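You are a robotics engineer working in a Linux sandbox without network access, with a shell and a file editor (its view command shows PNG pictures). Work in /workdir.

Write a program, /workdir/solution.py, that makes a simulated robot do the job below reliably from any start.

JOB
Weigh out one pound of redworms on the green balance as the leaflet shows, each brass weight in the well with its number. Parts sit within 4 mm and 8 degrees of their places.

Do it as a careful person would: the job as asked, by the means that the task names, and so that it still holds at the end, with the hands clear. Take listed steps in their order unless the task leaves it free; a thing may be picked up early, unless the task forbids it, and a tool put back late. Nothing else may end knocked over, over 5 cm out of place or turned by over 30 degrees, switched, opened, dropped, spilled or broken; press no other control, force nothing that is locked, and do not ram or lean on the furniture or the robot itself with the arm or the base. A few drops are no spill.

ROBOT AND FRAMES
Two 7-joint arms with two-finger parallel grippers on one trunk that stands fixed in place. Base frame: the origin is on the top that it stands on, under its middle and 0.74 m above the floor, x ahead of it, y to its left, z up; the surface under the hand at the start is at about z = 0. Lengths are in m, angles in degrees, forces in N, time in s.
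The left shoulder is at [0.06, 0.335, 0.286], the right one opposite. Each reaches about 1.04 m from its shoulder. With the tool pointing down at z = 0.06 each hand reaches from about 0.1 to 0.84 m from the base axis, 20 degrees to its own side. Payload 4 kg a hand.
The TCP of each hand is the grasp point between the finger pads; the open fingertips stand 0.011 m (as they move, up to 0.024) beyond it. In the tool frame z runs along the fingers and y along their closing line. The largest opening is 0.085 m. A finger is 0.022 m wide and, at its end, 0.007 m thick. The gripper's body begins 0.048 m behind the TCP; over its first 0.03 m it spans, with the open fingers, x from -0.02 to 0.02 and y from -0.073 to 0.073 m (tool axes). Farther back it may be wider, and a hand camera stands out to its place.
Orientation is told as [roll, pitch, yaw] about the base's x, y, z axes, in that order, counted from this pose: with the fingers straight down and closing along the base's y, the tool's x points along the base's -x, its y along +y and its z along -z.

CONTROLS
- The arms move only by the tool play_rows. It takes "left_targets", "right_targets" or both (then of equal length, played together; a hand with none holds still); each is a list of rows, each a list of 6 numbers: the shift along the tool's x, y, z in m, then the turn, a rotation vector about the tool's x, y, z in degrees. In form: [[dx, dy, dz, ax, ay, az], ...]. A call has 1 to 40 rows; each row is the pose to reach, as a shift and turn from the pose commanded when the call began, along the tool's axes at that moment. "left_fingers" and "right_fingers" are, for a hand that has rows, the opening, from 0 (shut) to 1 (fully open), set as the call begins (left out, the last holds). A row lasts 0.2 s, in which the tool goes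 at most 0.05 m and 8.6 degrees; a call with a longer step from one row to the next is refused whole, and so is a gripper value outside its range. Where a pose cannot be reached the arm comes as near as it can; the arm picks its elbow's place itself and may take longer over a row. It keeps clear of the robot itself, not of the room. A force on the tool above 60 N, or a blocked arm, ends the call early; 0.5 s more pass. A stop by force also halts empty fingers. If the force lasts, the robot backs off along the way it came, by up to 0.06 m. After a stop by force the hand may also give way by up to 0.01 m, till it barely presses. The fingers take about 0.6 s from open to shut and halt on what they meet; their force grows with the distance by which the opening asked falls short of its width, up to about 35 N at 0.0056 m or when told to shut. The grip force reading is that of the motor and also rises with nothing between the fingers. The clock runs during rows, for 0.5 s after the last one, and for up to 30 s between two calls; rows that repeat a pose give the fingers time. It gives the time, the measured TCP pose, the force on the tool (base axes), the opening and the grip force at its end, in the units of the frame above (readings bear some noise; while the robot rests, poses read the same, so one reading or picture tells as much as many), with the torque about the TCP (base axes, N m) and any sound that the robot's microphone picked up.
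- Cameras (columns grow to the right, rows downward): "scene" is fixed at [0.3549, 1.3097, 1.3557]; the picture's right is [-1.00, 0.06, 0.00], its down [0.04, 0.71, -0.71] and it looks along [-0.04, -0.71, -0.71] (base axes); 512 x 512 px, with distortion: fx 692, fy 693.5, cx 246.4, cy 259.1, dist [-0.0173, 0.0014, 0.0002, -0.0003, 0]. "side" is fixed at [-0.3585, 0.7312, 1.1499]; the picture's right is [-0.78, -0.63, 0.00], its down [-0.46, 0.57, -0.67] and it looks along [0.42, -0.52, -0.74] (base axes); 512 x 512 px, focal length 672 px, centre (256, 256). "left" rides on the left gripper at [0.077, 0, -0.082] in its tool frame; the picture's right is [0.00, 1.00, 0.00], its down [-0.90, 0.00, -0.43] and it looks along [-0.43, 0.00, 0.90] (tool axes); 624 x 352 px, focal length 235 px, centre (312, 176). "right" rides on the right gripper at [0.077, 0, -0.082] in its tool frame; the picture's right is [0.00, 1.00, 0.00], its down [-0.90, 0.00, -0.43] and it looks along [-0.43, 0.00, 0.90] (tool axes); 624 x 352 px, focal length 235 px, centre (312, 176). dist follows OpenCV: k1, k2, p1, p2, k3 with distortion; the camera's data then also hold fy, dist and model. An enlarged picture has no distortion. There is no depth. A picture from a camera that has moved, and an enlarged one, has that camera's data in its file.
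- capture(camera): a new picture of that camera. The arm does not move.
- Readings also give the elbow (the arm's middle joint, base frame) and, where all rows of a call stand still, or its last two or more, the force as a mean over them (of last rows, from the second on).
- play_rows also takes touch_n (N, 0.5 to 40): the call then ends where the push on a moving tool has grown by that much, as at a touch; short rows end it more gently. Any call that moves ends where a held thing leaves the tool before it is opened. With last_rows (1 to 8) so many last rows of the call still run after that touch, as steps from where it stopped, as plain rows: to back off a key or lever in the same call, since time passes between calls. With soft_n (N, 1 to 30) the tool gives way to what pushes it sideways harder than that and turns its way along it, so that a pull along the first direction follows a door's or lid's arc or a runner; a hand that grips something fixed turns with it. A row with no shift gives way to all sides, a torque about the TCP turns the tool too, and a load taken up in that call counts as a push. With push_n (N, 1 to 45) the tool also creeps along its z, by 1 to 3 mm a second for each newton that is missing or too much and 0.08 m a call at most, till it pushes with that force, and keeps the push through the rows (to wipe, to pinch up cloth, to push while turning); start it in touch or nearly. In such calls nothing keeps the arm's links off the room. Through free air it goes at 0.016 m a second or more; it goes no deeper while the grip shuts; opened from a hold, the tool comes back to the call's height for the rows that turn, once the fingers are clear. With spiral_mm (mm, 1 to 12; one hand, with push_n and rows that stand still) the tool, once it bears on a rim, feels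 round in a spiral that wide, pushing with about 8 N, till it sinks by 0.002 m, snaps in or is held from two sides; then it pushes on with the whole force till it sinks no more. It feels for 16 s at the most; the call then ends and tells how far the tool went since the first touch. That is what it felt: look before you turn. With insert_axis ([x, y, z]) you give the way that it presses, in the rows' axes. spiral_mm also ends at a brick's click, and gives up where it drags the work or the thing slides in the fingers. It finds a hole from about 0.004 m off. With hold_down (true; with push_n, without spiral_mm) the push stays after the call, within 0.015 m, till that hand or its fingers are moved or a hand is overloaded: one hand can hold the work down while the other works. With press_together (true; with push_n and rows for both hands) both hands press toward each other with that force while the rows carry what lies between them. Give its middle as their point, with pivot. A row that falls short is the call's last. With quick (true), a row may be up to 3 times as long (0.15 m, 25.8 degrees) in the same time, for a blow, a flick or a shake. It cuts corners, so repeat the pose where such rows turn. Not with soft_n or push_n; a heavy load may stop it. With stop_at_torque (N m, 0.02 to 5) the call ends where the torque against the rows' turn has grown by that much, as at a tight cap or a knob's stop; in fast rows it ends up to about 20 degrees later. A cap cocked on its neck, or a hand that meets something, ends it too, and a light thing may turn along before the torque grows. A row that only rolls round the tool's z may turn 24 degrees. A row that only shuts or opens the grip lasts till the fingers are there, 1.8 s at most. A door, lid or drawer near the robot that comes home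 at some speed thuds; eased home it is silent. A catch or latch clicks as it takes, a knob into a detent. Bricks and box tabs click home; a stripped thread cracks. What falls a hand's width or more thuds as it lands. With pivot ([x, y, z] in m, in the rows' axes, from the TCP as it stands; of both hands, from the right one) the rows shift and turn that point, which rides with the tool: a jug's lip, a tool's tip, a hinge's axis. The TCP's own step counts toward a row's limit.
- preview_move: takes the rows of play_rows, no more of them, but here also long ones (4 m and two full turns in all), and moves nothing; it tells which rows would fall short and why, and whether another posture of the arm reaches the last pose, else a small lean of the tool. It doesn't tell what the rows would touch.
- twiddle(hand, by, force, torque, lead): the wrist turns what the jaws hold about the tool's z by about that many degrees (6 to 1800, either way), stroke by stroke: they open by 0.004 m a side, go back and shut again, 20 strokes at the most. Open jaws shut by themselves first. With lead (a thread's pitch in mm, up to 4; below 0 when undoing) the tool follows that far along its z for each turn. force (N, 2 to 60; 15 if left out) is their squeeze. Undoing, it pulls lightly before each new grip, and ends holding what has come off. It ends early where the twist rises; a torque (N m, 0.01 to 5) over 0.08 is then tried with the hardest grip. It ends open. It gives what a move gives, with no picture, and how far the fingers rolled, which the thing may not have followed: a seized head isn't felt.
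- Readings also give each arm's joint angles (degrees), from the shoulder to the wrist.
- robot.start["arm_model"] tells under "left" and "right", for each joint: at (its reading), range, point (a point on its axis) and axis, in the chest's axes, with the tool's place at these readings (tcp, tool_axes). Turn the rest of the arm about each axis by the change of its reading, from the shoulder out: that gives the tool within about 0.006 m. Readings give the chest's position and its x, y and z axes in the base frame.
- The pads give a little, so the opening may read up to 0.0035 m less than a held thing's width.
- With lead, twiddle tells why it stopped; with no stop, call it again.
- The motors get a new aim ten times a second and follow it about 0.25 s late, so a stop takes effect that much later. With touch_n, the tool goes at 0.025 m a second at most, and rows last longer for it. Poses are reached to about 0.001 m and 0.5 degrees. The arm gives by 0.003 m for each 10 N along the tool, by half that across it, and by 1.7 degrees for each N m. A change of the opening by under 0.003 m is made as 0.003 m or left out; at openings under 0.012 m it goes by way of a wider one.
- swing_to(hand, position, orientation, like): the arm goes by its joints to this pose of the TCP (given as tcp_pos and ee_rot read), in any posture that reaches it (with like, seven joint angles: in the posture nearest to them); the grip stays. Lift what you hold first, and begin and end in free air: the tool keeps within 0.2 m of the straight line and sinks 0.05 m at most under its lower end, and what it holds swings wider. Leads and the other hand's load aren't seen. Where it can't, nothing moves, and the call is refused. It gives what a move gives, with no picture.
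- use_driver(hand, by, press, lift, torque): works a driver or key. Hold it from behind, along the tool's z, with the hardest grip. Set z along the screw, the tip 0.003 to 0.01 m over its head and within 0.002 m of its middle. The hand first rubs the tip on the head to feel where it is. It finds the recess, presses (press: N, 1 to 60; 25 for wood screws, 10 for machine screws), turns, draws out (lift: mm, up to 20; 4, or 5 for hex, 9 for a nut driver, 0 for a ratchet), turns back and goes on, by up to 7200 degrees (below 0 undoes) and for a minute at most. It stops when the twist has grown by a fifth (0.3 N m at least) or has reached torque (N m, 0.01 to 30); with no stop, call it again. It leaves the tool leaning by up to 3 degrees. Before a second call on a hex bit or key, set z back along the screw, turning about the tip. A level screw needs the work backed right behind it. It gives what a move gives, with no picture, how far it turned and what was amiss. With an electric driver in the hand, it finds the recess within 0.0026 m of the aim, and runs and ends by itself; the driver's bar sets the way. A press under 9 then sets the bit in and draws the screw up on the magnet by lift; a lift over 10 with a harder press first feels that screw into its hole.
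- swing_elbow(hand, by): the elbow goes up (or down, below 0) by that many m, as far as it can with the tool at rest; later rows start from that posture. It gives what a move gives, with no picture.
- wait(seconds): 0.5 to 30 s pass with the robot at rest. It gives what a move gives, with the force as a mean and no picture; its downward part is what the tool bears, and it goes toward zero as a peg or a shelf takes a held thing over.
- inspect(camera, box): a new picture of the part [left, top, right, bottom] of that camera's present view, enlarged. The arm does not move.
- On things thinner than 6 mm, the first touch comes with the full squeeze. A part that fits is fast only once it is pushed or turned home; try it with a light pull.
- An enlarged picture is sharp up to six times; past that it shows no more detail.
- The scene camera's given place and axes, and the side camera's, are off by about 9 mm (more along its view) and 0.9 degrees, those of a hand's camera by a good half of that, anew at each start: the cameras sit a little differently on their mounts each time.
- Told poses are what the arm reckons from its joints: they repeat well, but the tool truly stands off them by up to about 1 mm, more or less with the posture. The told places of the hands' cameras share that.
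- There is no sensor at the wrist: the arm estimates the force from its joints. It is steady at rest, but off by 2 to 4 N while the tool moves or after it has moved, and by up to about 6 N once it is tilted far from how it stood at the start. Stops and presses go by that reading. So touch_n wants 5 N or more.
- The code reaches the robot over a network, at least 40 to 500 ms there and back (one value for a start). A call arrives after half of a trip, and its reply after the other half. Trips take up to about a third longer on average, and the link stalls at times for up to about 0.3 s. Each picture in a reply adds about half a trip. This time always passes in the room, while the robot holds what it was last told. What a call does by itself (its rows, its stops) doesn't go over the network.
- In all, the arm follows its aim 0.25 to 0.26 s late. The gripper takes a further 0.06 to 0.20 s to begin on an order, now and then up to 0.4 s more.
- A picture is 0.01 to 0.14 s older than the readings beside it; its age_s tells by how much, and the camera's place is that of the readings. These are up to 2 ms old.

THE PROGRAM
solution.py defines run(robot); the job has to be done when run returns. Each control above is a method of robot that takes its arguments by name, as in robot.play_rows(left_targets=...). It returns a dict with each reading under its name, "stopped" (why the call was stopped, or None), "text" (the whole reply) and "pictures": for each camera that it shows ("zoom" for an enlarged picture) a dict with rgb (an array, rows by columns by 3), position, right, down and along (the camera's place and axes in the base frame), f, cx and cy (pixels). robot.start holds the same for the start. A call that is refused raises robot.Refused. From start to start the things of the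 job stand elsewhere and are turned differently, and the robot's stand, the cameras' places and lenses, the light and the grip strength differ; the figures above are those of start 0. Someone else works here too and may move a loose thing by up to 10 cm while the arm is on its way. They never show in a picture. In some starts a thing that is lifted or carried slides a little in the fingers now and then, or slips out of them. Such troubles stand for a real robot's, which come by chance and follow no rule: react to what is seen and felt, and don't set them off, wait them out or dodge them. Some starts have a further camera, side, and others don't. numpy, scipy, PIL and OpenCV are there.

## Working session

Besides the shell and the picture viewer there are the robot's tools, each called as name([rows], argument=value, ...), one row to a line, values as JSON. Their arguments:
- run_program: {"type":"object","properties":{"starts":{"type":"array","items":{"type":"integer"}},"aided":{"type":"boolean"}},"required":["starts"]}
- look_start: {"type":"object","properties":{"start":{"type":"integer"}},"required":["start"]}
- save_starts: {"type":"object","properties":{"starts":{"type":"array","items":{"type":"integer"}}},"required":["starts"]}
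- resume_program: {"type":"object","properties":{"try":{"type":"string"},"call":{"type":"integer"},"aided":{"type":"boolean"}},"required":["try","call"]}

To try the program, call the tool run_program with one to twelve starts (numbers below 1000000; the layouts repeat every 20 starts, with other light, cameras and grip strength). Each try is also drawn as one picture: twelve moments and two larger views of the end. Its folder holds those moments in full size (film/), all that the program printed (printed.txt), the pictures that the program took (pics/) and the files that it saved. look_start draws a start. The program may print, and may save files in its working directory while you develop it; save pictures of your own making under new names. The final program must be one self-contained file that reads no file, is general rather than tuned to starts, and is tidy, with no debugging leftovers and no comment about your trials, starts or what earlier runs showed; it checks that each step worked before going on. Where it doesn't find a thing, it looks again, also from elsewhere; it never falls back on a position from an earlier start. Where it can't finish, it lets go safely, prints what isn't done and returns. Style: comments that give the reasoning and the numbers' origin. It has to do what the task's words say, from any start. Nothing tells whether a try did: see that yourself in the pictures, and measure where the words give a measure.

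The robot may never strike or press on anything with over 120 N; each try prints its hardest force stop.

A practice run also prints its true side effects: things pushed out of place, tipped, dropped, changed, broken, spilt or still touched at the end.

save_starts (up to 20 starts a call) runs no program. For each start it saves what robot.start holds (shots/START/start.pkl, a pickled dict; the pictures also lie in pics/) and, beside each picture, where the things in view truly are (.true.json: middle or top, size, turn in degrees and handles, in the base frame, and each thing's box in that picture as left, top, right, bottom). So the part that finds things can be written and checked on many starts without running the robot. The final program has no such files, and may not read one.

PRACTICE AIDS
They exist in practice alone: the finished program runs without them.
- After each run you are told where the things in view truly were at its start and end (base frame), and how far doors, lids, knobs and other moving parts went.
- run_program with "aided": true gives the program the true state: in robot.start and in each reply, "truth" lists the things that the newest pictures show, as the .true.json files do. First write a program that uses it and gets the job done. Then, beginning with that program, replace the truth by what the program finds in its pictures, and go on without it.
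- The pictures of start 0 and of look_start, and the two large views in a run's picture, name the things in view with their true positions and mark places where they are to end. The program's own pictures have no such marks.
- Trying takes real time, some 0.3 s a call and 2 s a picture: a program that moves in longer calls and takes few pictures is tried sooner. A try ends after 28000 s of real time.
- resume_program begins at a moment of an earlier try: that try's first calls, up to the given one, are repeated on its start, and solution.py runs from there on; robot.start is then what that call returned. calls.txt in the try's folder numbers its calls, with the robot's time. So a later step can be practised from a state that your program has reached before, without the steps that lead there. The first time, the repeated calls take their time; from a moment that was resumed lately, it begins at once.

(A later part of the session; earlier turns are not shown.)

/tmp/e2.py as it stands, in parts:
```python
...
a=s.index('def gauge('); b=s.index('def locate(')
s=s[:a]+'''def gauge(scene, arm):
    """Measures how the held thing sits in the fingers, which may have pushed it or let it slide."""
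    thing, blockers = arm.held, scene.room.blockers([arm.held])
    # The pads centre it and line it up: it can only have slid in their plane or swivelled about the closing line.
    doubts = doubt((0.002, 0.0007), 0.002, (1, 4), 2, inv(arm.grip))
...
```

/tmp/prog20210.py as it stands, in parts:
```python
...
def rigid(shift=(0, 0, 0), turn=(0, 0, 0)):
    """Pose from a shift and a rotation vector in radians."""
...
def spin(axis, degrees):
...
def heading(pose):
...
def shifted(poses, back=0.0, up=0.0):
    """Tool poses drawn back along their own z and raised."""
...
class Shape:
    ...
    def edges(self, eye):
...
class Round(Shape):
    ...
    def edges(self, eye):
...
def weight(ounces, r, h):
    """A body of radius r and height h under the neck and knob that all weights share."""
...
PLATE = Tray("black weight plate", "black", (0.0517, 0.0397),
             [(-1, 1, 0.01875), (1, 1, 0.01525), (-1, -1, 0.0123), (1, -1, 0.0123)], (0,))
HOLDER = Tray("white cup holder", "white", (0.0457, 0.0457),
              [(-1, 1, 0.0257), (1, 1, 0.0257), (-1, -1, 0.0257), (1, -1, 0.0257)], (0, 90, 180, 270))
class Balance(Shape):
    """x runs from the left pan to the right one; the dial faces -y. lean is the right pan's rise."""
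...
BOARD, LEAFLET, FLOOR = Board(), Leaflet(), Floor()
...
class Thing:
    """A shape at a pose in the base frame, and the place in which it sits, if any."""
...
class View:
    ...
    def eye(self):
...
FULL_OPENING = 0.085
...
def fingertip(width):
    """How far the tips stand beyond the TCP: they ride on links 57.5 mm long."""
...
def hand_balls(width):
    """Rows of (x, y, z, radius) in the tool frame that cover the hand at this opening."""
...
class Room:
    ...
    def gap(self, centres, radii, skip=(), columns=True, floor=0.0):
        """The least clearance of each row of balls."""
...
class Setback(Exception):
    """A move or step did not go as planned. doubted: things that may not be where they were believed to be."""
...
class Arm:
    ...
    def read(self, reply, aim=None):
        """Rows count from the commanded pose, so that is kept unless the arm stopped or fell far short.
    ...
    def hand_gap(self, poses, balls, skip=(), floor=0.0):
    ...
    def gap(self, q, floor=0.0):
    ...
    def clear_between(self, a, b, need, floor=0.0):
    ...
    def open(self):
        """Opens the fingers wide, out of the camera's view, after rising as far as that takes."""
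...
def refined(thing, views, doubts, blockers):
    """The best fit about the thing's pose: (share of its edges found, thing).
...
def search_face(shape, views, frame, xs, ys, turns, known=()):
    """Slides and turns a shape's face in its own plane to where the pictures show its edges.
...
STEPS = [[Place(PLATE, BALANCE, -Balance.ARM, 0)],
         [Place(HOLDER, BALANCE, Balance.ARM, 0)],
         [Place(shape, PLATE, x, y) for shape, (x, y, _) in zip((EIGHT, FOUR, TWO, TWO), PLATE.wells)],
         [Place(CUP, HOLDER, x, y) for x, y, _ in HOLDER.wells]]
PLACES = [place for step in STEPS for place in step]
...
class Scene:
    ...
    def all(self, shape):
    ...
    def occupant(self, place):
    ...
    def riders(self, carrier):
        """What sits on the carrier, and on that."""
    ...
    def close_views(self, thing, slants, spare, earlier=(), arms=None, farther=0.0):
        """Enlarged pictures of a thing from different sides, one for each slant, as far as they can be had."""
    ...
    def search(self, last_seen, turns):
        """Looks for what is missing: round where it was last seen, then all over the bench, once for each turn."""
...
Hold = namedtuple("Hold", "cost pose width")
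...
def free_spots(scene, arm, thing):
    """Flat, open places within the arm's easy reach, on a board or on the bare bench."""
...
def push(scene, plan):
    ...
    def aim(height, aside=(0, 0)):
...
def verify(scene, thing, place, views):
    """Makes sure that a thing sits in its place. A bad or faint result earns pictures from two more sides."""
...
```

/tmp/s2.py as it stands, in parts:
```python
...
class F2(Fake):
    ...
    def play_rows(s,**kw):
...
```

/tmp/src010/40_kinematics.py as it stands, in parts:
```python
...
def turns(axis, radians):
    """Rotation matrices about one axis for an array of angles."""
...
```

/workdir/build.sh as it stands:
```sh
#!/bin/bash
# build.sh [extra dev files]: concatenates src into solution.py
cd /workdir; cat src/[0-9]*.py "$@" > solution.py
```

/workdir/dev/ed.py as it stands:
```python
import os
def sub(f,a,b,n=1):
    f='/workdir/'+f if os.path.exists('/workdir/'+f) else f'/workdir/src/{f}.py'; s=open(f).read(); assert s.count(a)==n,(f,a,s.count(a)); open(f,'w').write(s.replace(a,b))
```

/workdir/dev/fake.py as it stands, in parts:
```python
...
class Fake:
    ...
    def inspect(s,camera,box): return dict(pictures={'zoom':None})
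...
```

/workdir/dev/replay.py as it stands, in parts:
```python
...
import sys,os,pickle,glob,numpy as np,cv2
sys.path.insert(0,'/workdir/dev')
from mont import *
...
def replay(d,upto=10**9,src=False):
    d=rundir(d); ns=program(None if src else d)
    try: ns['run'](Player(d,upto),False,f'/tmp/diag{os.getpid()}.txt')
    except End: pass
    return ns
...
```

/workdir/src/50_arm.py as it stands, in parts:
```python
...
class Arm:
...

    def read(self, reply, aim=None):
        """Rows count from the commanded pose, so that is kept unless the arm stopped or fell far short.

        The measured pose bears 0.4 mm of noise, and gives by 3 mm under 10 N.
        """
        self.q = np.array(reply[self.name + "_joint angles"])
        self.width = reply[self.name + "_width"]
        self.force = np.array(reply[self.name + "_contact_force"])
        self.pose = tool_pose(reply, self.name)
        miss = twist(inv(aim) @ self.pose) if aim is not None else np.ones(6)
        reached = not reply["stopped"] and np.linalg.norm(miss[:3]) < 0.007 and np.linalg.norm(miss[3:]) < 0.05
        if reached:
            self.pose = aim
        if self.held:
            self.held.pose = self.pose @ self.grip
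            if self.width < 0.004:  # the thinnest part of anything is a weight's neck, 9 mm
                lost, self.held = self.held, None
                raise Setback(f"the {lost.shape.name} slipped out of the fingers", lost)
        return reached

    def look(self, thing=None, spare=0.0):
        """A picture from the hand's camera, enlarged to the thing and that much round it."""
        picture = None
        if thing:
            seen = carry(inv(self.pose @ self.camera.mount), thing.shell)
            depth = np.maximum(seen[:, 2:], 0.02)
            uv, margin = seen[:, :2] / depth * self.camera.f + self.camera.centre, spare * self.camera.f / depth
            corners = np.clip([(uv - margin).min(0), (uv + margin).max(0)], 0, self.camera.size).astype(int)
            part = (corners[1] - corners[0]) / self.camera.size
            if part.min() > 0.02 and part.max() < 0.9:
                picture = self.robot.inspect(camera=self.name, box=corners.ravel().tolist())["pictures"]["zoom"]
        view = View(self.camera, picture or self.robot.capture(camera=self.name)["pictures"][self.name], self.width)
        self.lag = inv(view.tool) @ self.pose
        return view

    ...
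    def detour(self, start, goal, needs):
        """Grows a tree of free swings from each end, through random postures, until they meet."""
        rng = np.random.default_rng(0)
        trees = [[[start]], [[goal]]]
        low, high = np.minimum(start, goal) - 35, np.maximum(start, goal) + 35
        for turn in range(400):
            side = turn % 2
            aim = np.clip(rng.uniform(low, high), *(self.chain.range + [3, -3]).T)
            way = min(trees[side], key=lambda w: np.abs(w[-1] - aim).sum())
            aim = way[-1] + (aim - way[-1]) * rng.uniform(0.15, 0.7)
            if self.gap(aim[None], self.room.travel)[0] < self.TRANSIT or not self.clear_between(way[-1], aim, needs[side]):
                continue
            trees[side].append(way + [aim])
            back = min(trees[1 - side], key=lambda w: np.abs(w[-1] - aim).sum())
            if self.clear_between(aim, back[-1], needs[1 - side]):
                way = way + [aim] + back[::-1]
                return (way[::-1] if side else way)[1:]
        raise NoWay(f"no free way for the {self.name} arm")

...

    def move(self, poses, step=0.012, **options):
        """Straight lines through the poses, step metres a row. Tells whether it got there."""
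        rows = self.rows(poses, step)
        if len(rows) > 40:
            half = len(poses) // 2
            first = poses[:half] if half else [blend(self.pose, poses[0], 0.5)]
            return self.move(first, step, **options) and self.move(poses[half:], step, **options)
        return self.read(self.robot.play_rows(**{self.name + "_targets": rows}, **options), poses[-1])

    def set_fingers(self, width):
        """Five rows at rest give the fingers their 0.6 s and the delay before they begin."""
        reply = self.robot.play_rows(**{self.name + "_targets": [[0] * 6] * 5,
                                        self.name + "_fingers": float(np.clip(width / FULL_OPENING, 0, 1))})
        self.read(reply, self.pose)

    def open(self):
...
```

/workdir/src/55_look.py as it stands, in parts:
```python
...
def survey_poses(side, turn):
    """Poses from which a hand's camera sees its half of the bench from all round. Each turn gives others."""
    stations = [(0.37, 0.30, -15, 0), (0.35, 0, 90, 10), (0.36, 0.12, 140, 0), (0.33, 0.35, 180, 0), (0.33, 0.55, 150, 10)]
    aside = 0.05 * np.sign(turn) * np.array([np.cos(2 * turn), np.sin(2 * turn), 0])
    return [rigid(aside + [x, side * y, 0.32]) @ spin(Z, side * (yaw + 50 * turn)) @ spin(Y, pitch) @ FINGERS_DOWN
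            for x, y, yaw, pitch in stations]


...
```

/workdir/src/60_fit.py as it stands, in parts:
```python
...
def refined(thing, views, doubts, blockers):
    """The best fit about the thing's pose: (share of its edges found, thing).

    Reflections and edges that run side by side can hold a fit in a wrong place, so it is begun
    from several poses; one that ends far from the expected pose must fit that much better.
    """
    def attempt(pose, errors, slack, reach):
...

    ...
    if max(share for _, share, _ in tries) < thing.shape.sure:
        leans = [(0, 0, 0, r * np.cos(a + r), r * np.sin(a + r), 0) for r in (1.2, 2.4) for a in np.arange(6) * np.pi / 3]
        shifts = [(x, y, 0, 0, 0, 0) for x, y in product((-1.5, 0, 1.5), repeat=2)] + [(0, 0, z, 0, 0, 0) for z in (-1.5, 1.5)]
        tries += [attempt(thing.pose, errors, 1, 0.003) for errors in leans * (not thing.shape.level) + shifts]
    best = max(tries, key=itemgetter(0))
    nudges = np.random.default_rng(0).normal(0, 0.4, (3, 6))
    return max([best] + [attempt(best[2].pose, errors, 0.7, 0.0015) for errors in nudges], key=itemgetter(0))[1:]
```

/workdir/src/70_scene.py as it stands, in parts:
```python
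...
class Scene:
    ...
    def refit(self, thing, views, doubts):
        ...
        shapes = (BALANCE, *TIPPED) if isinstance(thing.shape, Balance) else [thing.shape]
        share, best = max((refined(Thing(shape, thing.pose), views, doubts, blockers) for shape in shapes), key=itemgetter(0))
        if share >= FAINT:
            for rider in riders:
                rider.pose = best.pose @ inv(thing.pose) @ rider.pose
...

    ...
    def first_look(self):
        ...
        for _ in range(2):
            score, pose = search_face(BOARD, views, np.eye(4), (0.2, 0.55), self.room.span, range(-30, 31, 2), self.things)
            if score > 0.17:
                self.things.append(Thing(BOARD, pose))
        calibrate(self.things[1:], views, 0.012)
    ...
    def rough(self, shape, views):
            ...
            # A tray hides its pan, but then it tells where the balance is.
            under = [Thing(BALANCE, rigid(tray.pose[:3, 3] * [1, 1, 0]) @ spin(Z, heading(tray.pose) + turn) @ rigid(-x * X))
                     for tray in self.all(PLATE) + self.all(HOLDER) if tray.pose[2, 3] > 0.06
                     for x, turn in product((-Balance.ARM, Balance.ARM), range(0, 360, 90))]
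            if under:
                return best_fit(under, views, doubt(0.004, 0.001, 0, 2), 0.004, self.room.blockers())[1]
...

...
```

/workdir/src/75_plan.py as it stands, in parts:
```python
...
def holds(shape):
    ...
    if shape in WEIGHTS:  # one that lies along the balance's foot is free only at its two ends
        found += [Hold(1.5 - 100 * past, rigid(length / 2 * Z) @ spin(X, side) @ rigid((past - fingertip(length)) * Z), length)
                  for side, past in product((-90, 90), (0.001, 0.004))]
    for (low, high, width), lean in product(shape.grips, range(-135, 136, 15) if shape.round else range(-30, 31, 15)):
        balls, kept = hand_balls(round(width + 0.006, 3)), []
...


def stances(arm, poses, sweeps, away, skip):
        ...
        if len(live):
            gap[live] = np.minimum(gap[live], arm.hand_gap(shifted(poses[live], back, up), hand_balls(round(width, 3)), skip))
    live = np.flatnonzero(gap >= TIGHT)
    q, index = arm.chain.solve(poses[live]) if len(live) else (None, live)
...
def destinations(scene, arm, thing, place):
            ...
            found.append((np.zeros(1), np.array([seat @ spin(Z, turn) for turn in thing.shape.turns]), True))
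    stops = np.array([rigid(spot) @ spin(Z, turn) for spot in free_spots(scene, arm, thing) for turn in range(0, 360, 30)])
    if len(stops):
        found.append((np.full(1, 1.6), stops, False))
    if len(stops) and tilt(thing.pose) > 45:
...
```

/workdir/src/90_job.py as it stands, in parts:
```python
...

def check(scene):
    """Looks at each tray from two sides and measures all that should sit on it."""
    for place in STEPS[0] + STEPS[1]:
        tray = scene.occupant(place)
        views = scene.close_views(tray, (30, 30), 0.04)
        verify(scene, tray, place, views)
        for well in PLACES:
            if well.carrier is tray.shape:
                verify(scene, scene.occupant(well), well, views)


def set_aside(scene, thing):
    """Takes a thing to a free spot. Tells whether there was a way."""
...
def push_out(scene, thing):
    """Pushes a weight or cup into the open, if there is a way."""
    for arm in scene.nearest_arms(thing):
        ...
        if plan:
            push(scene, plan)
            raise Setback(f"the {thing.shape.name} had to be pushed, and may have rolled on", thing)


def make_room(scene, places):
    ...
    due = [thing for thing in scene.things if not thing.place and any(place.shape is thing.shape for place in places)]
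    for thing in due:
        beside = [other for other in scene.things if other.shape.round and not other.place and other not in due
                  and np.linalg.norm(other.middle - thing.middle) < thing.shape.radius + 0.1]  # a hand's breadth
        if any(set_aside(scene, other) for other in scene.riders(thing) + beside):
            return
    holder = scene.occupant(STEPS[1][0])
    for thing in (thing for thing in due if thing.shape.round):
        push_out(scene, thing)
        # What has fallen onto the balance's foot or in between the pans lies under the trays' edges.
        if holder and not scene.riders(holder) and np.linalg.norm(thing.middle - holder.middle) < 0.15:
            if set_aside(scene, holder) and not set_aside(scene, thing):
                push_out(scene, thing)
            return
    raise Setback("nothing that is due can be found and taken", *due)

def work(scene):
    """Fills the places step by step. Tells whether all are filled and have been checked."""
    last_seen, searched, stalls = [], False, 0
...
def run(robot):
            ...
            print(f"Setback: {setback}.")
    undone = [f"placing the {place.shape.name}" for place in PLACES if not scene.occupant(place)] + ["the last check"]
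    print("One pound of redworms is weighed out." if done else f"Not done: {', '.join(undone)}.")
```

```bash
cd /workdir && cat > /tmp/slips.py <<'E'
import glob,re
for d in sorted(glob.glob('runs/0*/diag.txt')):
    L=open(d).read().split('\n'); 
    T=lambda l: float(re.match(r'\[ *\d+ +([\d.]+)s',l).group(1))
    grip=None; drop=False; g=None
    for i,l in enumerate(L):
        if "fingers': 0.0}" in l and ' w 0.0 ' not in l: grip=T(l); drop=False
        if 'DROP' in l: drop=True
        if 'gauge' in l: g=l
        if 'SETBACK' in l and ('slipped' in l or 'not as expected' in l or 'in the way' in l or 'be lifted' in l) and not drop:
            nxt=next((m for m in L[i:] if 'identify' in m),'')
            at=lambda s: (re.search(r'at\(([^)]*)\)',s) or [0,''])[1]
            print(d[5:-9],l[:14],f'{T(l)-grip:.1f}s after grip',re.sub(r'.*SETBACK the ','',l)[:14],re.search(r"@ \[(.*)\]",l).group(1).replace("'",'')[-40:],'| last',at(g or ''),'-> ',at(nxt))
E
python3 /tmp/slips.py; sed -n '/^\[514/,/^\[520/p' runs/013_start45/diag.txt | cut -c1-200; for d in runs/009* runs/010* runs/013*; do echo -n "$(basename $d):$(grep -c gauge $d/diag.txt) "; done
```

```text
008_start15 [174  539.3s]  2.7s after grip 8 oz weight sl carry_out, take, move, read | last  ->  265.6,271.4,27.3
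008_start16 [197  560.3s]  1.5s after grip 4 oz weight sl carry_out, take, move, read | last  ->  168.2,293.7,17.7
008_start16 [301  847.9s]  3.2s after grip cup of redworm carry_out, take, move, read | last  ->  366.7,-77.8,43.7
008_start16 [366  979.0s]  11.4s after grip cup of redworm carry_out, put, go, swing, read | last  ->  516.0,162.6,23.9
009_start12 [221  700.7s]  8.9s after grip 4 oz weight sl carry_out, put, go, swing, read | last  ->  372.5,308.1,23.4
009_start12 [244  785.0s]  16.9s after grip 4 oz weight sl carry_out, put, go, swing, read | last  ->  400.1,229.8,26.8
009_start12 [287  905.6s]  6.1s after grip cup of redworm carry_out, put, go, swing, read | last  ->  497.0,-174.4,33.6
009_start12 [396 1172.0s]  8.1s after grip cup of redworm carry_out, put, go, swing, read | last  ->  264.9,-262.6,32.2
009_start12 [438 1303.6s]  9.1s after grip cup of redworm carry_out, put, go, swing, read | last  ->  377.3,-94.9,23.0
009_start2 [293  813.6s]  1.6s after grip cup of redworm carry_out, take | last  ->  289.0,-238.6,43.6
009_start2 [340  924.8s]  7.0s after grip cup of redworm carry_out, put, go, swing, read | last  ->  120.5,-189.3,23.6
009_start3 [179  521.6s]  1.7s after grip 8 oz weight sl carry_out, take, move, read | last  ->  105.9,136.3,21.4
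009_start5 [197  584.1s]  8.3s after grip 4 oz weight sl carry_out, put, go, swing, read | last  ->  367.1,420.9,27.0
009_start5 [333  866.1s]  8.1s after grip cup of redworm carry_out, put, go, swing, read | last  ->  224.6,-187.8,32.3
009_start6 [175  549.6s]  1.4s after grip 8 oz weight sl carry_out, take, move, read | last  ->  260.3,214.6,30.6
009_start8 [251  697.4s]  5.2s after grip cup of redworm carry_out, put, go, swing, read | last  ->  485.9,-184.7,43.2
009_start8 [326  840.3s]  24.8s after grip [326  840.3s]  carry_out, put, lower | last  ->  464.1,57.6,111.2
009_start8 [405 1076.9s]  2.6s after grip cup of redworm carry_out, take, move, read | last  ->  193.0,-270.6,33.4
009_start9 [177  516.5s]  4.7s after grip 8 oz weight sl carry_out, put, go, swing, read | last  ->  276.4,217.4,30.2
010_start11 [177  519.5s]  7.5s after grip 2 oz weight sl carry_out, put, go, swing, read | last  ->  303.0,468.8,25.1
010_start18 [217  604.0s]  5.5s after grip 4 oz weight sl carry_out, put, go, swing, read | last  ->  253.1,377.2,27.3
010_start18 [440 1338.4s]  3.2s after grip black weight p carry_out, take, move, read | last  ->  396.8,261.2,40.3
010_start18 [561 1705.9s]  2.1s after grip black weight p carry_out, take, move, read | last  ->  401.2,270.9,40.5
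010_start18 [646 1960.9s]  1.9s after grip black weight p carry_out, take, move, read | last  ->  
010_start19 [154  475.9s]  8.1s after grip 2 oz weight sl carry_out, put, go, swing, read | last  ->  290.1,-35.4,10.6
010_start23 [186  548.3s]  1.9s after grip 8 oz weight sl carry_out, take, move, read | last  ->  132.1,118.7,20.8
010_start23 [371  994.0s]  8.2s after grip cup of redworm carry_out, put, go, swing, read | last  ->  121.9,-421.4,24.2
010_start23 [458 1323.2s]  10.5s after grip cup of redworm carry_out, put, go, swing, read | last  ->  395.2,-334.5,33.2
010_start26 [197  582.1s]  5.2s after grip 4 oz weight sl carry_out, put, go, swing, read | last  ->  243.9,253.9,26.5
010_start26 [378 1141.4s]  9.3s after grip cup of redworm carry_out, put, go, swing, read | last  ->  413.8,-225.4,33.2
011_start19 [ 27  891.8s]  2.4s after grip cup of redworm make_room, carry_out, take, move, read | last 481.1,-134.6,122.7 ->  363.3,-95.4,43.5
011_start19 [262 1527.3s]  7.0s after grip cup of redworm carry_out, put, go, swing, read | last 297.8,-203.2,127.7 ->  310.1,-137.1,32.1
012_start20 [181  546.0s]  5.2s after grip 2 oz weight sl carry_out, put, _go, go, swing, read | last 393.3,251.0,109.4 ->  394.0,251.0,24.0
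012_start20 [231  718.1s]  8.0s after grip 2 oz weight sl carry_out, put, _go, go, swing, read | last 271.9,470.9,107.3 ->  465.3,242.9,23.5
012_start20 [274  871.6s]  2.4s after grip 8 oz weight sl carry_out, take, move, read | last 465.4,243.3,110.1 ->  213.2,86.6,18.2
012_start33 [146  471.7s]  2.1s after grip 2 oz weight sl carry_out, take, move, read | last 257.0,21.6,105.7 ->  339.9,464.9,23.9
012_start37 [222  687.9s]  1.4s after grip 8 oz weight sl carry_out, take, move, read | last 305.2,406.2,117.0 ->  289.2,249.3,18.5
013_start45 [184  582.8s]  1.7s after grip 8 oz weight sl carry_out, take, move, read | last 379.7,144.8,184.5 ->  250.5,642.8,30.5
013_start45 [345 1203.7s]  7.0s after grip white cup hold t_aside, carry_out, put, go, swing, read | last 494.5,226.5,196.2 ->  438.9,518.6,40.5
013_start45 [430 1513.9s]  9.6s after grip white cup hold m, set_aside, carry_out, put, move, read | last 440.0,518.9,120.0 ->  440.2,520.3,40.4
013_start45 [490 1715.2s]  9.0s after grip white cup hold m, set_aside, carry_out, put, move, read | last 439.9,519.0,120.1 ->  442.5,522.7,40.4
013_start45 [515 1779.8s]  10.8s after grip [515 1779.8s]  carry_out, put, lower, lower | last 494.4,224.8,191.0 ->  440.8,520.1,40.5
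013_start47 [212  687.1s]  7.6s after grip 4 oz weight sl carry_out, put, go, swing, read | last 249.6,467.4,109.4 ->  332.9,424.2,26.6
013_start48 [191  650.9s]  7.6s after grip 4 oz weight sl carry_out, put, go, swing, read | last 284.3,461.6,110.5 ->  362.4,343.2,27.2
013_start48 [258  922.5s]  2.4s after grip 8 oz weight sl carry_out, take, move, read | last 327.8,13.8,103.7 ->  174.3,443.6,18.1
013_start48 [334 1246.6s]  6.8s after grip white cup hold carry_out, put, go, swing, read | last 459.9,339.3,125.5 ->  483.9,259.0,40.7
013_start48 [554 2177.0s]  2.8s after grip white cup hold , set_aside, carry_out, take, move, read | last 464.1,58.3,106.8 ->  464.1,57.1,115.9
013_start49 [197  680.8s]  1.8s after grip 8 oz weight sl carry_out, take, move, read | last 288.0,17.7,183.9 ->  272.7,219.5,30.1
013_start53 [152  453.9s]  7.8s after grip 2 oz weight sl carry_out, put, go, swing, read | last 341.0,466.1,109.5 ->  420.2,336.8,23.3
013_start53 [351 1140.0s]  6.5s after grip white cup hold carry_out, put, go, swing, read | last 440.8,391.4,126.2 ->  443.2,343.4,40.7
013_start53 [418 1385.2s]  6.9s after grip white cup hold carry_out, put, go, swing, read | last 439.4,392.0,125.6 ->  459.0,200.9,31.5
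013_start53 [527 1796.9s]  6.9s after grip white cup hold carry_out, put, go, swing, read | last 440.9,392.6,125.4 ->  436.8,213.1,36.4
[514 1775.9s] gauge 0.86 white cup at(494.4,224.8,191.0) tilt 0.1 yaw 22.8 slid (-0.0,0.0,-0.2) [-0.1  0.  -0. ] lag (-0.2,-1.0,-0.0)  | err(-0.6,-0.2,1.0) true tilt 0 yaw -67.0
[515 1779.8s] STOPPED play_rows stopped in row 6 (left hand): the force on the tool changed by as much as was asked; the commanded pose now lies on the row's line, as far along as the tool got
[515 1779.8s]    rows left 6 {'touch_n': 7} tcp (493.3,225.4,154.6) F [-0.5, -1.2, 4.3] w 0.0137 g 23.7
[515 1779.8s] SETBACK something is in the way of the white cup holder ['green balance'] @ ['carry_out', 'put', 'lower', 'lower']
[516 1780.8s]    rows left 2 {} tcp (492.5,225.7,170.8) F [0.1, -0.2, 0.7] w 0.0137 g 23.8
[520 1790.1s] STOPPED play_rows stopped in row 8 (left hand): the force on the tool changed by as much as was asked; the commanded pose now lies on the row's line, as far along as the tool got
009_start0:32 009_start1:34 009_start10:40 009_start11:10 009_start12:41 009_start18:0 009_start2:33 009_start3:37 009_start5:35 009_start6:34 009_start8:34 009_start9:35 010_start10:22 010_start11:46 010_start17:30 010_start18:66 010_start19:22 010_start23:51 010_start26:47 010_start27:40 010_start32:44 010_start34:44 010_start36:46 010_start4:48 013_start40:20 013_start41:76 013_start42:74 013_start45:71 013_start47:77 013_start48:69 013_start49:72 013_start53:80 
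```

```bash
cd /workdir && for s in 41 42 45 47 48 49 53; do echo == $s; grep "identify.*oz weig\|DROP\|pushed" runs/013_start$s/diag.txt | awk -F'at\\(' '{split($2,a,","); if (a[3]+0>45) print}' | cut -c1-170 | head -8; done
```

```text
== 41
[162  502.9s] DROP 2 oz weig at(341.5,25.8,183.9) tilt 0.4 yaw -47.5 local (14.4,-19.0,0.0)
[177  568.5s] identify 0.51 2 oz weig at(360.3,22.1,69.5) tilt 65.6 yaw 21.6 views [175, 177] | err(-0.7,6.1,10.5) true tilt 105 yaw 13.0
[179  580.6s] identify 0.82 2 oz weig at(361.2,15.7,59.9) tilt 105.2 yaw -179.6 views [175, 177, 179] | err(0.2,-0.3,0.9) true tilt 105 yaw 13.0
[191  619.7s] DROP 2 oz weig at(345.1,35.7,183.7) tilt 0.8 yaw -61.9 local (10.9,-29.1,0.0)
== 42
[152  475.4s] DROP 2 oz weig at(360.8,42.0,182.9) tilt 0.8 yaw -48.4 local (-15.7,-14.5,0.0)
[182  580.9s] DROP 2 oz weig at(362.5,35.9,183.5) tilt 0.2 yaw -78.6 local (-10.7,-18.9,0.0)
[208  696.0s] identify 0.79 2 oz weig at(398.9,39.4,57.8) tilt 130.6 yaw -141.7 views [205, 208] | err(-0.1,-0.6,-0.2) true tilt 130 yaw 25.0
== 45
[163  494.0s] DROP 2 oz weig at(427.7,186.3,184.5) tilt 0.4 yaw -53.4 local (6.0,-12.4,0.0)
[177  549.1s] identify 0.77 2 oz weig at(417.4,175.4,62.4) tilt 48.6 yaw -55.0 views [175, 177] | err(0.4,-0.6,2.4) true tilt 47 yaw -140.0
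[231  713.5s] DROP 4 oz weig at(412.7,169.5,186.8) tilt 0.8 yaw -68.8 local (-13.9,-23.1,0.0)
== 47
[161  524.9s] DROP 2 oz weig at(420.8,-3.6,182.0) tilt 1.1 yaw -53.2 local (17.6,-15.0,0.0)
[180  594.5s] identify 0.65 2 oz weig at(418.6,8.0,61.4) tilt 101.3 yaw -77.2 views [178, 180] | err(0.6,-0.0,0.4) true tilt 98 yaw -161.0
[236  774.3s] DROP 4 oz weig at(420.0,2.8,185.7) tilt 0.8 yaw -55.3 local (12.5,-11.7,0.0)
== 48
[153  510.7s] DROP 2 oz weig at(384.4,38.1,184.3) tilt 0.3 yaw -38.2 local (5.1,-11.0,0.0)
[180  607.7s] identify 0.80 2 oz weig at(403.5,43.1,64.5) tilt 55.2 yaw 82.5 views [178, 180] | err(-0.5,0.1,1.5) true tilt 55 yaw 16.0
[214  730.1s] DROP 4 oz weig at(397.0,28.7,187.0) tilt 0.7 yaw -39.1 local (17.1,-21.0,0.0)
[230  804.0s] identify 0.68 4 oz weig at(372.4,21.2,76.9) tilt 0.3 yaw -0.0 views [228, 230] | err(0.4,0.2,0.9) true tilt 0 yaw 118.0
== 49
[169  574.5s] DROP 2 oz weig at(249.1,-40.3,184.1) tilt 0.2 yaw -46.2 local (16.7,-16.8,0.0)
[188  641.5s] identify 0.81 2 oz weig at(195.7,-55.1,97.9) tilt 97.5 yaw 40.1 views [186, 188] | err(-0.3,-2.1,-1.1) true tilt 100 yaw 136.0
[249  859.1s] DROP 4 oz weig at(269.1,-13.6,187.3) tilt 0.6 yaw -90.8 local (-16.0,-22.5,0.0)
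[268  934.6s] identify 0.73 4 oz weig at(254.3,-27.9,73.0) tilt 91.3 yaw 33.9 views [266, 268] | err(0.3,-0.9,1.0) true tilt 91 yaw -47.0
== 53
[175  516.6s] DROP 2 oz weig at(329.1,44.7,182.4) tilt 2.0 yaw -43.4 local (14.1,-21.0,0.0)
[190  578.5s] identify 0.73 2 oz weig at(353.7,46.9,73.1) tilt 0.2 yaw -0.0 views [188, 190] | err(-0.3,-0.1,0.1) true tilt 0 yaw -168.0
[201  614.2s] DROP 2 oz weig at(355.1,35.7,183.2) tilt 0.1 yaw -73.5 local (-11.5,-12.1,0.0)
```

```bash
cd /workdir && grep -h REFUSED runs/0*/diag.txt | cut -c15-150 | sed 's/[0-9.]\+/N/g' | sort | uniq -c; for d in runs/009* runs/010* runs/012_start30; do if grep -q "weighed out" $d/printed.txt 2>/dev/null; then echo $d $(grep "refit.*black wei" $d/diag.txt | tail -1 | grep -o "at([^)]*)") $(grep "refit.*white cup" $d/diag.txt | tail -1| grep -o "at([^)]*)"); fi; done; awk 'length>120{print FILENAME":"FNR": "length}' src/*.py
```

```text
      2 REFUSED swing_to it found no way there; nothing moved
runs/009_start0 at(367.3,-34.7,106.9) at(488.3,86.9,107.8)
runs/009_start1 at(438.9,1.3,106.3) at(269.0,8.7,107.8)
runs/009_start10 at(274.6,-10.3,106.9) at(402.2,103.2,107.5)
runs/009_start12 at(421.3,103.5,107.4) at(290.4,-3.6,107.7)
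runs/009_start2 at(312.5,91.3,106.4) at(453.3,-3.7,108.2)
runs/009_start3 at(246.5,-153.6,106.3) at(381.6,-50.1,108.3)
runs/009_start5 at(338.1,161.8,106.7) at(495.3,226.4,107.4)
runs/009_start6 at(290.1,85.7,106.5) at(446.8,20.1,108.1)
runs/009_start8 at(296.0,39.5,107.1) at(464.3,57.8,108.2)
runs/009_start9 at(333.8,16.8,106.8) at(212.0,-100.2,107.8)
runs/010_start11 at(468.3,68.8,107.4) at(298.8,57.6,108.5)
runs/010_start23 at(247.2,-154.4,106.8) at(383.4,-51.6,107.6)
runs/010_start26 at(290.5,86.7,107.3) at(445.2,20.5,108.0)
runs/010_start27 at(373.3,87.7,107.4) at(470.9,-49.8,107.7)
runs/010_start32 at(421.6,104.2,106.5) at(290.3,-1.3,108.2)
runs/010_start34 at(427.1,29.1,106.3) at(260.2,-8.9,107.5)
runs/010_start36 at(231.1,87.5,106.5) at(381.5,165.4,107.5)
runs/010_start4 at(421.9,234.3,106.6) at(256.1,195.7,107.5)
runs/012_start30 at(275.2,-11.5,106.8) at(402.2,101.7,108.0)
src/50_arm.py:143: 124
src/55_look.py:6: 123
src/60_fit.py:148: 122
src/60_fit.py:149: 127
src/70_scene.py:114: 126
src/70_scene.py:143: 123
src/70_scene.py:170: 125
src/75_plan.py:55: 127
src/75_plan.py:84: 126
src/75_plan.py:139: 123
```

```bash
cd /workdir && python3 - <<'E'
import sys,re; sys.path.insert(0,'dev')
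from ed import sub
sub('90_job','''    holder = scene.occupant(STEPS[1][0])
    for thing in (thing for thing in due if thing.shape.round):
        push_out(scene, thing)
        # What has fallen onto the balance's foot or in between the pans lies under the trays' edges.
        if holder and not scene.riders(holder) and np.linalg.norm(thing.middle - holder.middle) < 0.15:
            if set_aside(scene, holder) and not set_aside(scene, thing):
                push_out(scene, thing)
            return
''','''    for thing in due:
        if thing.shape.round and push_out(scene, thing):
            raise Setback(f"the {thing.shape.name} had to be pushed, and may have rolled on", thing)
''')
sub('90_job','''    """Pushes a weight or cup into the open, if there is a way."""''','''    """Pushes a weight or cup into the open. Tells whether there was a way."""''')
sub('90_job','''            push(scene, plan)
            raise Setback(f"the {thing.shape.name} had to be pushed, and may have rolled on", thing)
''','''            push(scene, plan)
            return True
    return False
''')
sub('90_job','''    """Looks at each tray from two sides and measures all that should sit on it."""
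    for place in STEPS[0] + STEPS[1]:
        tray = scene.occupant(place)
        views = scene.close_views(tray, (30, 30), 0.04)
        verify(scene, tray, place, views)
        for well in PLACES:
            if well.carrier is tray.shape:
                verify(scene, scene.occupant(well), well, views)
''','''    """Looks at each tray from two sides and measures all that should sit on it. Tells whether the pans are level."""
    plate, holder = trays = [scene.occupant(place) for place in STEPS[0] + STEPS[1]]
    for tray in trays:
        views = scene.close_views(tray, (30, 30), 0.04)
        verify(scene, tray, tray.place, views)
        for well in PLACES:
            if well.carrier is tray.shape:
                verify(scene, scene.occupant(well), well, views)
    return abs(plate.pose[2, 3] - holder.pose[2, 3]) < 0.004  # a beam on its stop sets them 6 mm apart
''')
sub('90_job','''                check(scene)
                return True
''','''                return check(scene)
''')
sub('90_job','''Tells whether all are filled and have been checked."""''','''Tells whether all are filled and the beam is level."""''')
sub('90_job','''    undone = [f"placing the {place.shape.name}" for place in PLACES if not scene.occupant(place)] + ["the last check"]
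    print("One pound of redworms is weighed out." if done else f"Not done: {', '.join(undone)}.")''','''    if done:
        print("One pound of redworms is weighed out.")
    else:
        undone = [f"placing the {place.shape.name}" for place in PLACES if not scene.occupant(place)]
        print(f"Not done: {', '.join(undone + ['seeing the beam level'])}.")''')
s=open('src/40_kinematics.py').read(); s=s.replace('turns(','rotations('); open('src/40_kinematics.py','w').write(s)
sub('50_arm','''            if self.gap(aim[None], self.room.travel)[0] < self.TRANSIT or not self.clear_between(way[-1], aim, needs[side]):
                continue
''','''            roomy = self.gap(aim[None], self.room.travel)[0] >= self.TRANSIT
            if not roomy or not self.clear_between(way[-1], aim, needs[side]):
                continue
''')
sub('55_look','''    stations = [(0.37, 0.30, -15, 0), (0.35, 0, 90, 10), (0.36, 0.12, 140, 0), (0.33, 0.35, 180, 0), (0.33, 0.55, 150, 10)]
''','''    stations = [(0.37, 0.30, -15, 0), (0.35, 0, 90, 10), (0.36, 0.12, 140, 0),  # x, y, yaw, pitch
                (0.33, 0.35, 180, 0), (0.33, 0.55, 150, 10)]
''')
sub('60_fit','''        leans = [(0, 0, 0, r * np.cos(a + r), r * np.sin(a + r), 0) for r in (1.2, 2.4) for a in np.arange(6) * np.pi / 3]
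        shifts = [(x, y, 0, 0, 0, 0) for x, y in product((-1.5, 0, 1.5), repeat=2)] + [(0, 0, z, 0, 0, 0) for z in (-1.5, 1.5)]
''','''        leans = [(0, 0, 0, r * np.cos(a + r), r * np.sin(a + r), 0)
                 for r in (1.2, 2.4) for a in np.arange(6) * np.pi / 3]
        shifts = [(x, y, 0, 0, 0, 0) for x, y in product((-1.5, 0, 1.5), repeat=2)]
        shifts += [(0, 0, z, 0, 0, 0) for z in (-1.5, 1.5)]
''')
sub('70_scene','''        share, best = max((refined(Thing(shape, thing.pose), views, doubts, blockers) for shape in shapes), key=itemgetter(0))
''','''        fits = [refined(Thing(shape, thing.pose), views, doubts, blockers) for shape in shapes]
        share, best = max(fits, key=itemgetter(0))
''')
sub('70_scene','''            score, pose = search_face(BOARD, views, np.eye(4), (0.2, 0.55), self.room.span, range(-30, 31, 2), self.things)
''','''            score, pose = search_face(BOARD, views, np.eye(4), (0.2, 0.55), self.room.span,
                                      range(-30, 31, 2), self.things)
''')
sub('70_scene','''            under = [Thing(BALANCE, rigid(tray.pose[:3, 3] * [1, 1, 0]) @ spin(Z, heading(tray.pose) + turn) @ rigid(-x * X))
                     for tray in self.all(PLATE) + self.all(HOLDER) if tray.pose[2, 3] > 0.06
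                     for x, turn in product((-Balance.ARM, Balance.ARM), range(0, 360, 90))]
''','''            pans = [rigid(tray.pose[:3, 3] * [1, 1, 0]) @ spin(Z, heading(tray.pose))
                    for tray in self.all(PLATE) + self.all(HOLDER) if tray.pose[2, 3] > 0.06]
            under = [Thing(BALANCE, pan @ spin(Z, turn) @ rigid(-x * X))
                     for pan, x, turn in product(pans, (-Balance.ARM, Balance.ARM), range(0, 360, 90))]
''')
sub('75_plan','''        found += [Hold(1.5 - 100 * past, rigid(length / 2 * Z) @ spin(X, side) @ rigid((past - fingertip(length)) * Z), length)
                  for side, past in product((-90, 90), (0.001, 0.004))]
''','''        for side, past in product((-90, 90), (0.001, 0.004)):
            pose = rigid(length / 2 * Z) @ spin(X, side) @ rigid((past - fingertip(length)) * Z)
            found.append(Hold(1.5 - 100 * past, pose, length))
''')
sub('75_plan','''            gap[live] = np.minimum(gap[live], arm.hand_gap(shifted(poses[live], back, up), hand_balls(round(width, 3)), skip))
''','''            stage = arm.hand_gap(shifted(poses[live], back, up), hand_balls(round(width, 3)), skip)
            gap[live] = np.minimum(gap[live], stage)
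''')
sub('75_plan','''    stops = np.array([rigid(spot) @ spin(Z, turn) for spot in free_spots(scene, arm, thing) for turn in range(0, 360, 30)])
''','''    stops = np.array([rigid(spot) @ spin(Z, turn)
                      for spot, turn in product(free_spots(scene, arm, thing), range(0, 360, 30))])
''')
# refusals become setbacks
sub('50_arm','''    def read(self, reply, aim=None):''','''    def order(self, control, **arguments):
        try:
            return control(**arguments)
        except self.robot.Refused as refusal:
            raise Setback(f"the robot refused an order: {refusal}") from refusal

    def read(self, reply, aim=None):''')
sub('50_arm','''                picture = self.robot.inspect(camera=self.name, box=corners.ravel().tolist())["pictures"]["zoom"]
''','''                with suppress(self.robot.Refused):
                    picture = self.robot.inspect(camera=self.name, box=corners.ravel().tolist())["pictures"]["zoom"]
''')
sub('50_arm','''        return self.read(self.robot.play_rows(**{self.name + "_targets": rows}, **options), poses[-1])
''','''        return self.play(rows, poses[-1], **options)
''')
sub('50_arm','''        reply = self.robot.play_rows(**{self.name + "_targets": [[0] * 6] * 5,
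                                        self.name + "_fingers": float(np.clip(width / FULL_OPENING, 0, 1))})
        self.read(reply, self.pose)
''','''        self.play([[0] * 6] * 5, self.pose, **{self.name + "_fingers": float(np.clip(width / FULL_OPENING, 0, 1))})
''')
sub('50_arm','''    def order(self, control, **arguments):
        try:
            return control(**arguments)
        except self.robot.Refused as refusal:
            raise Setback(f"the robot refused an order: {refusal}") from refusal

''','')
sub('50_arm','''    def move(self, poses, step=0.012, **options):''','''    def play(self, rows, aim, **options):
        try:
            reply = self.robot.play_rows(**{self.name + "_targets": rows}, **options)
        except self.robot.Refused as refusal:
            raise Setback(f"a move of the {self.name} arm was refused: {refusal}") from refusal
        return self.read(reply, aim)

    def move(self, poses, step=0.012, **options):''')
E
awk 'length>120{print FILENAME":"FNR": "length}' src/*.py; grep -n "\.force\b" src/*.py; cat > /tmp/unused.py <<'E'
import ast,glob,collections,builtins
src=''.join(open(f).read() for f in sorted(glob.glob('/workdir/src/[0-9]*.py'))); t=ast.parse(src)
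loads=collections.Counter(); stores=set()
for n in ast.walk(t):
    if isinstance(n,ast.Name): (loads.update([n.id]) if isinstance(n.ctx,ast.Load) else stores.add(n.id))
    elif isinstance(n,ast.Attribute): (loads.update([n.attr]) if isinstance(n.ctx,ast.Load) else stores.add(n.attr))
    elif isinstance(n,(ast.FunctionDef,ast.ClassDef)): stores.add(n.name)
    elif isinstance(n,ast.alias): stores.add(n.asname or n.name)
print('unused',sorted(s for s in stores if not loads[s]))
for f in ast.walk(t):
    if isinstance(f,ast.FunctionDef):
        l={n.id for n in ast.walk(f) if isinstance(n,ast.Name) and isinstance(n.ctx,ast.Load)}
        s={n.id for n in ast.walk(f) if isinstance(n,ast.Name) and isinstance(n.ctx,ast.Store)}|{a.arg for a in f.args.args}
        if s-l-{'_','self'}: print(f.name,s-l-{'_','self'})
g={n.name for n in t.body if isinstance(n,(ast.FunctionDef,ast.ClassDef))}
for f in ast.walk(t):
    if isinstance(f,ast.FunctionDef):
        s={n.id for n in ast.walk(f) if isinstance(n,ast.Name) and isinstance(n.ctx,ast.Store)}|{a.arg for a in f.args.args}
        if s&g: print('shadow',f.name,s&g)
E
python3 /tmp/unused.py
```

```text
src/50_arm.py:33:        self.force = np.array(reply[self.name + "_contact_force"])
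unused ['_', 'force', 'run', 'stows']
plan_move {'stows'}
edges {'eye'}
shadow fit {'calibrate', 'weight'}
```

```bash
cd /workdir && python3 - <<'E'
import sys,re; sys.path.insert(0,'dev')
from ed import sub
sub('50_arm','''        self.force = np.array(reply[self.name + "_contact_force"])
''','')
sub('75_plan','''        grasps, stows = grasps[lifted >= touching], {}
''','''        grasps = grasps[lifted >= touching]
''')
sub('60_fit','calibrate=False):','mounts=False):')
sub('60_fit','''and with calibrate
    the cameras' mounts do too.''','''and with mounts
    the cameras' places on the hands do too.''')
sub('60_fit','if calibrate else []','if mounts else []')
sub('65_search','calibrate=True','mounts=True')
sub('60_fit','            weight = sure /','            trust = sure /')
sub('60_fit','jac * weight[:, None]','jac * trust[:, None]')
sub('60_fit','(weight * offset)','(trust * offset)')
E
python3 /tmp/unused.py; awk 'length>120{print FILENAME":"FNR": "length}' src/*.py
./build.sh dev/wrap.py && OMP_NUM_THREADS=1 timeout 500 python3 - <<'E'
import sys; sys.path.insert(0,'/workdir/dev')
from replay import *
import os
ns=replay('013_start41',161,src=True)
print(open(f'/tmp/diag{os.getpid()}.txt').read()[-900:])
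E
```

```text
unused ['_', 'run']
edges {'eye'}
3 2 oz weig at(498.1,347.8,23.9) tilt 0.2 yaw 0.0 moved(0.0,0.2,0.2) 0.2deg views [153] | err(0.1,-0.2,-0.1) true tilt 0 yaw 168.0
[154  485.6s]    rows left 5 {'left_fingers': 0.351} tcp (498.5,347.8,120.8) F [-3.4, -2.1, 0.1] w 0.0297 g 0.1
[155  489.1s]    rows left 7 {'touch_n': 7} tcp (497.8,349.0,51.0) F [-2.1, -0.9, -0.3] w 0.0297 g 0.1
[156  491.2s]    rows left 5 {'left_fingers': 0.0} tcp (497.9,349.0,51.1) F [-3.2, -2.5, 0.6] w 0.016 g 30.1
[157  494.1s]    rows left 11 {} tcp (498.1,348.3,136.7) F [-0.6, -1.3, -0.8] w 0.016 g 30.3
[158  494.1s] gauge 0.79 2 oz weig at(499.2,347.5,110.5) tilt 1.0 yaw -0.8 slid (1.2,-0.8,-1.2) [-0.8 -0.5  0.5] lag (-0.6,-0.9,0.2)  | err(0.2,-0.5,1.5) true tilt 0 yaw 168.0
[161  500.5s] gauge 0.80 2 oz weig at(408.3,35.0,184.0) tilt 0.4 yaw -47.2 slid (-0.1,-0.0,0.1) [ 0.1  0.4 -0. ] lag (-0.5,-0.7,0.2)  | err(0.3,-1.0,1.0) true tilt 1 yaw 121.0
```

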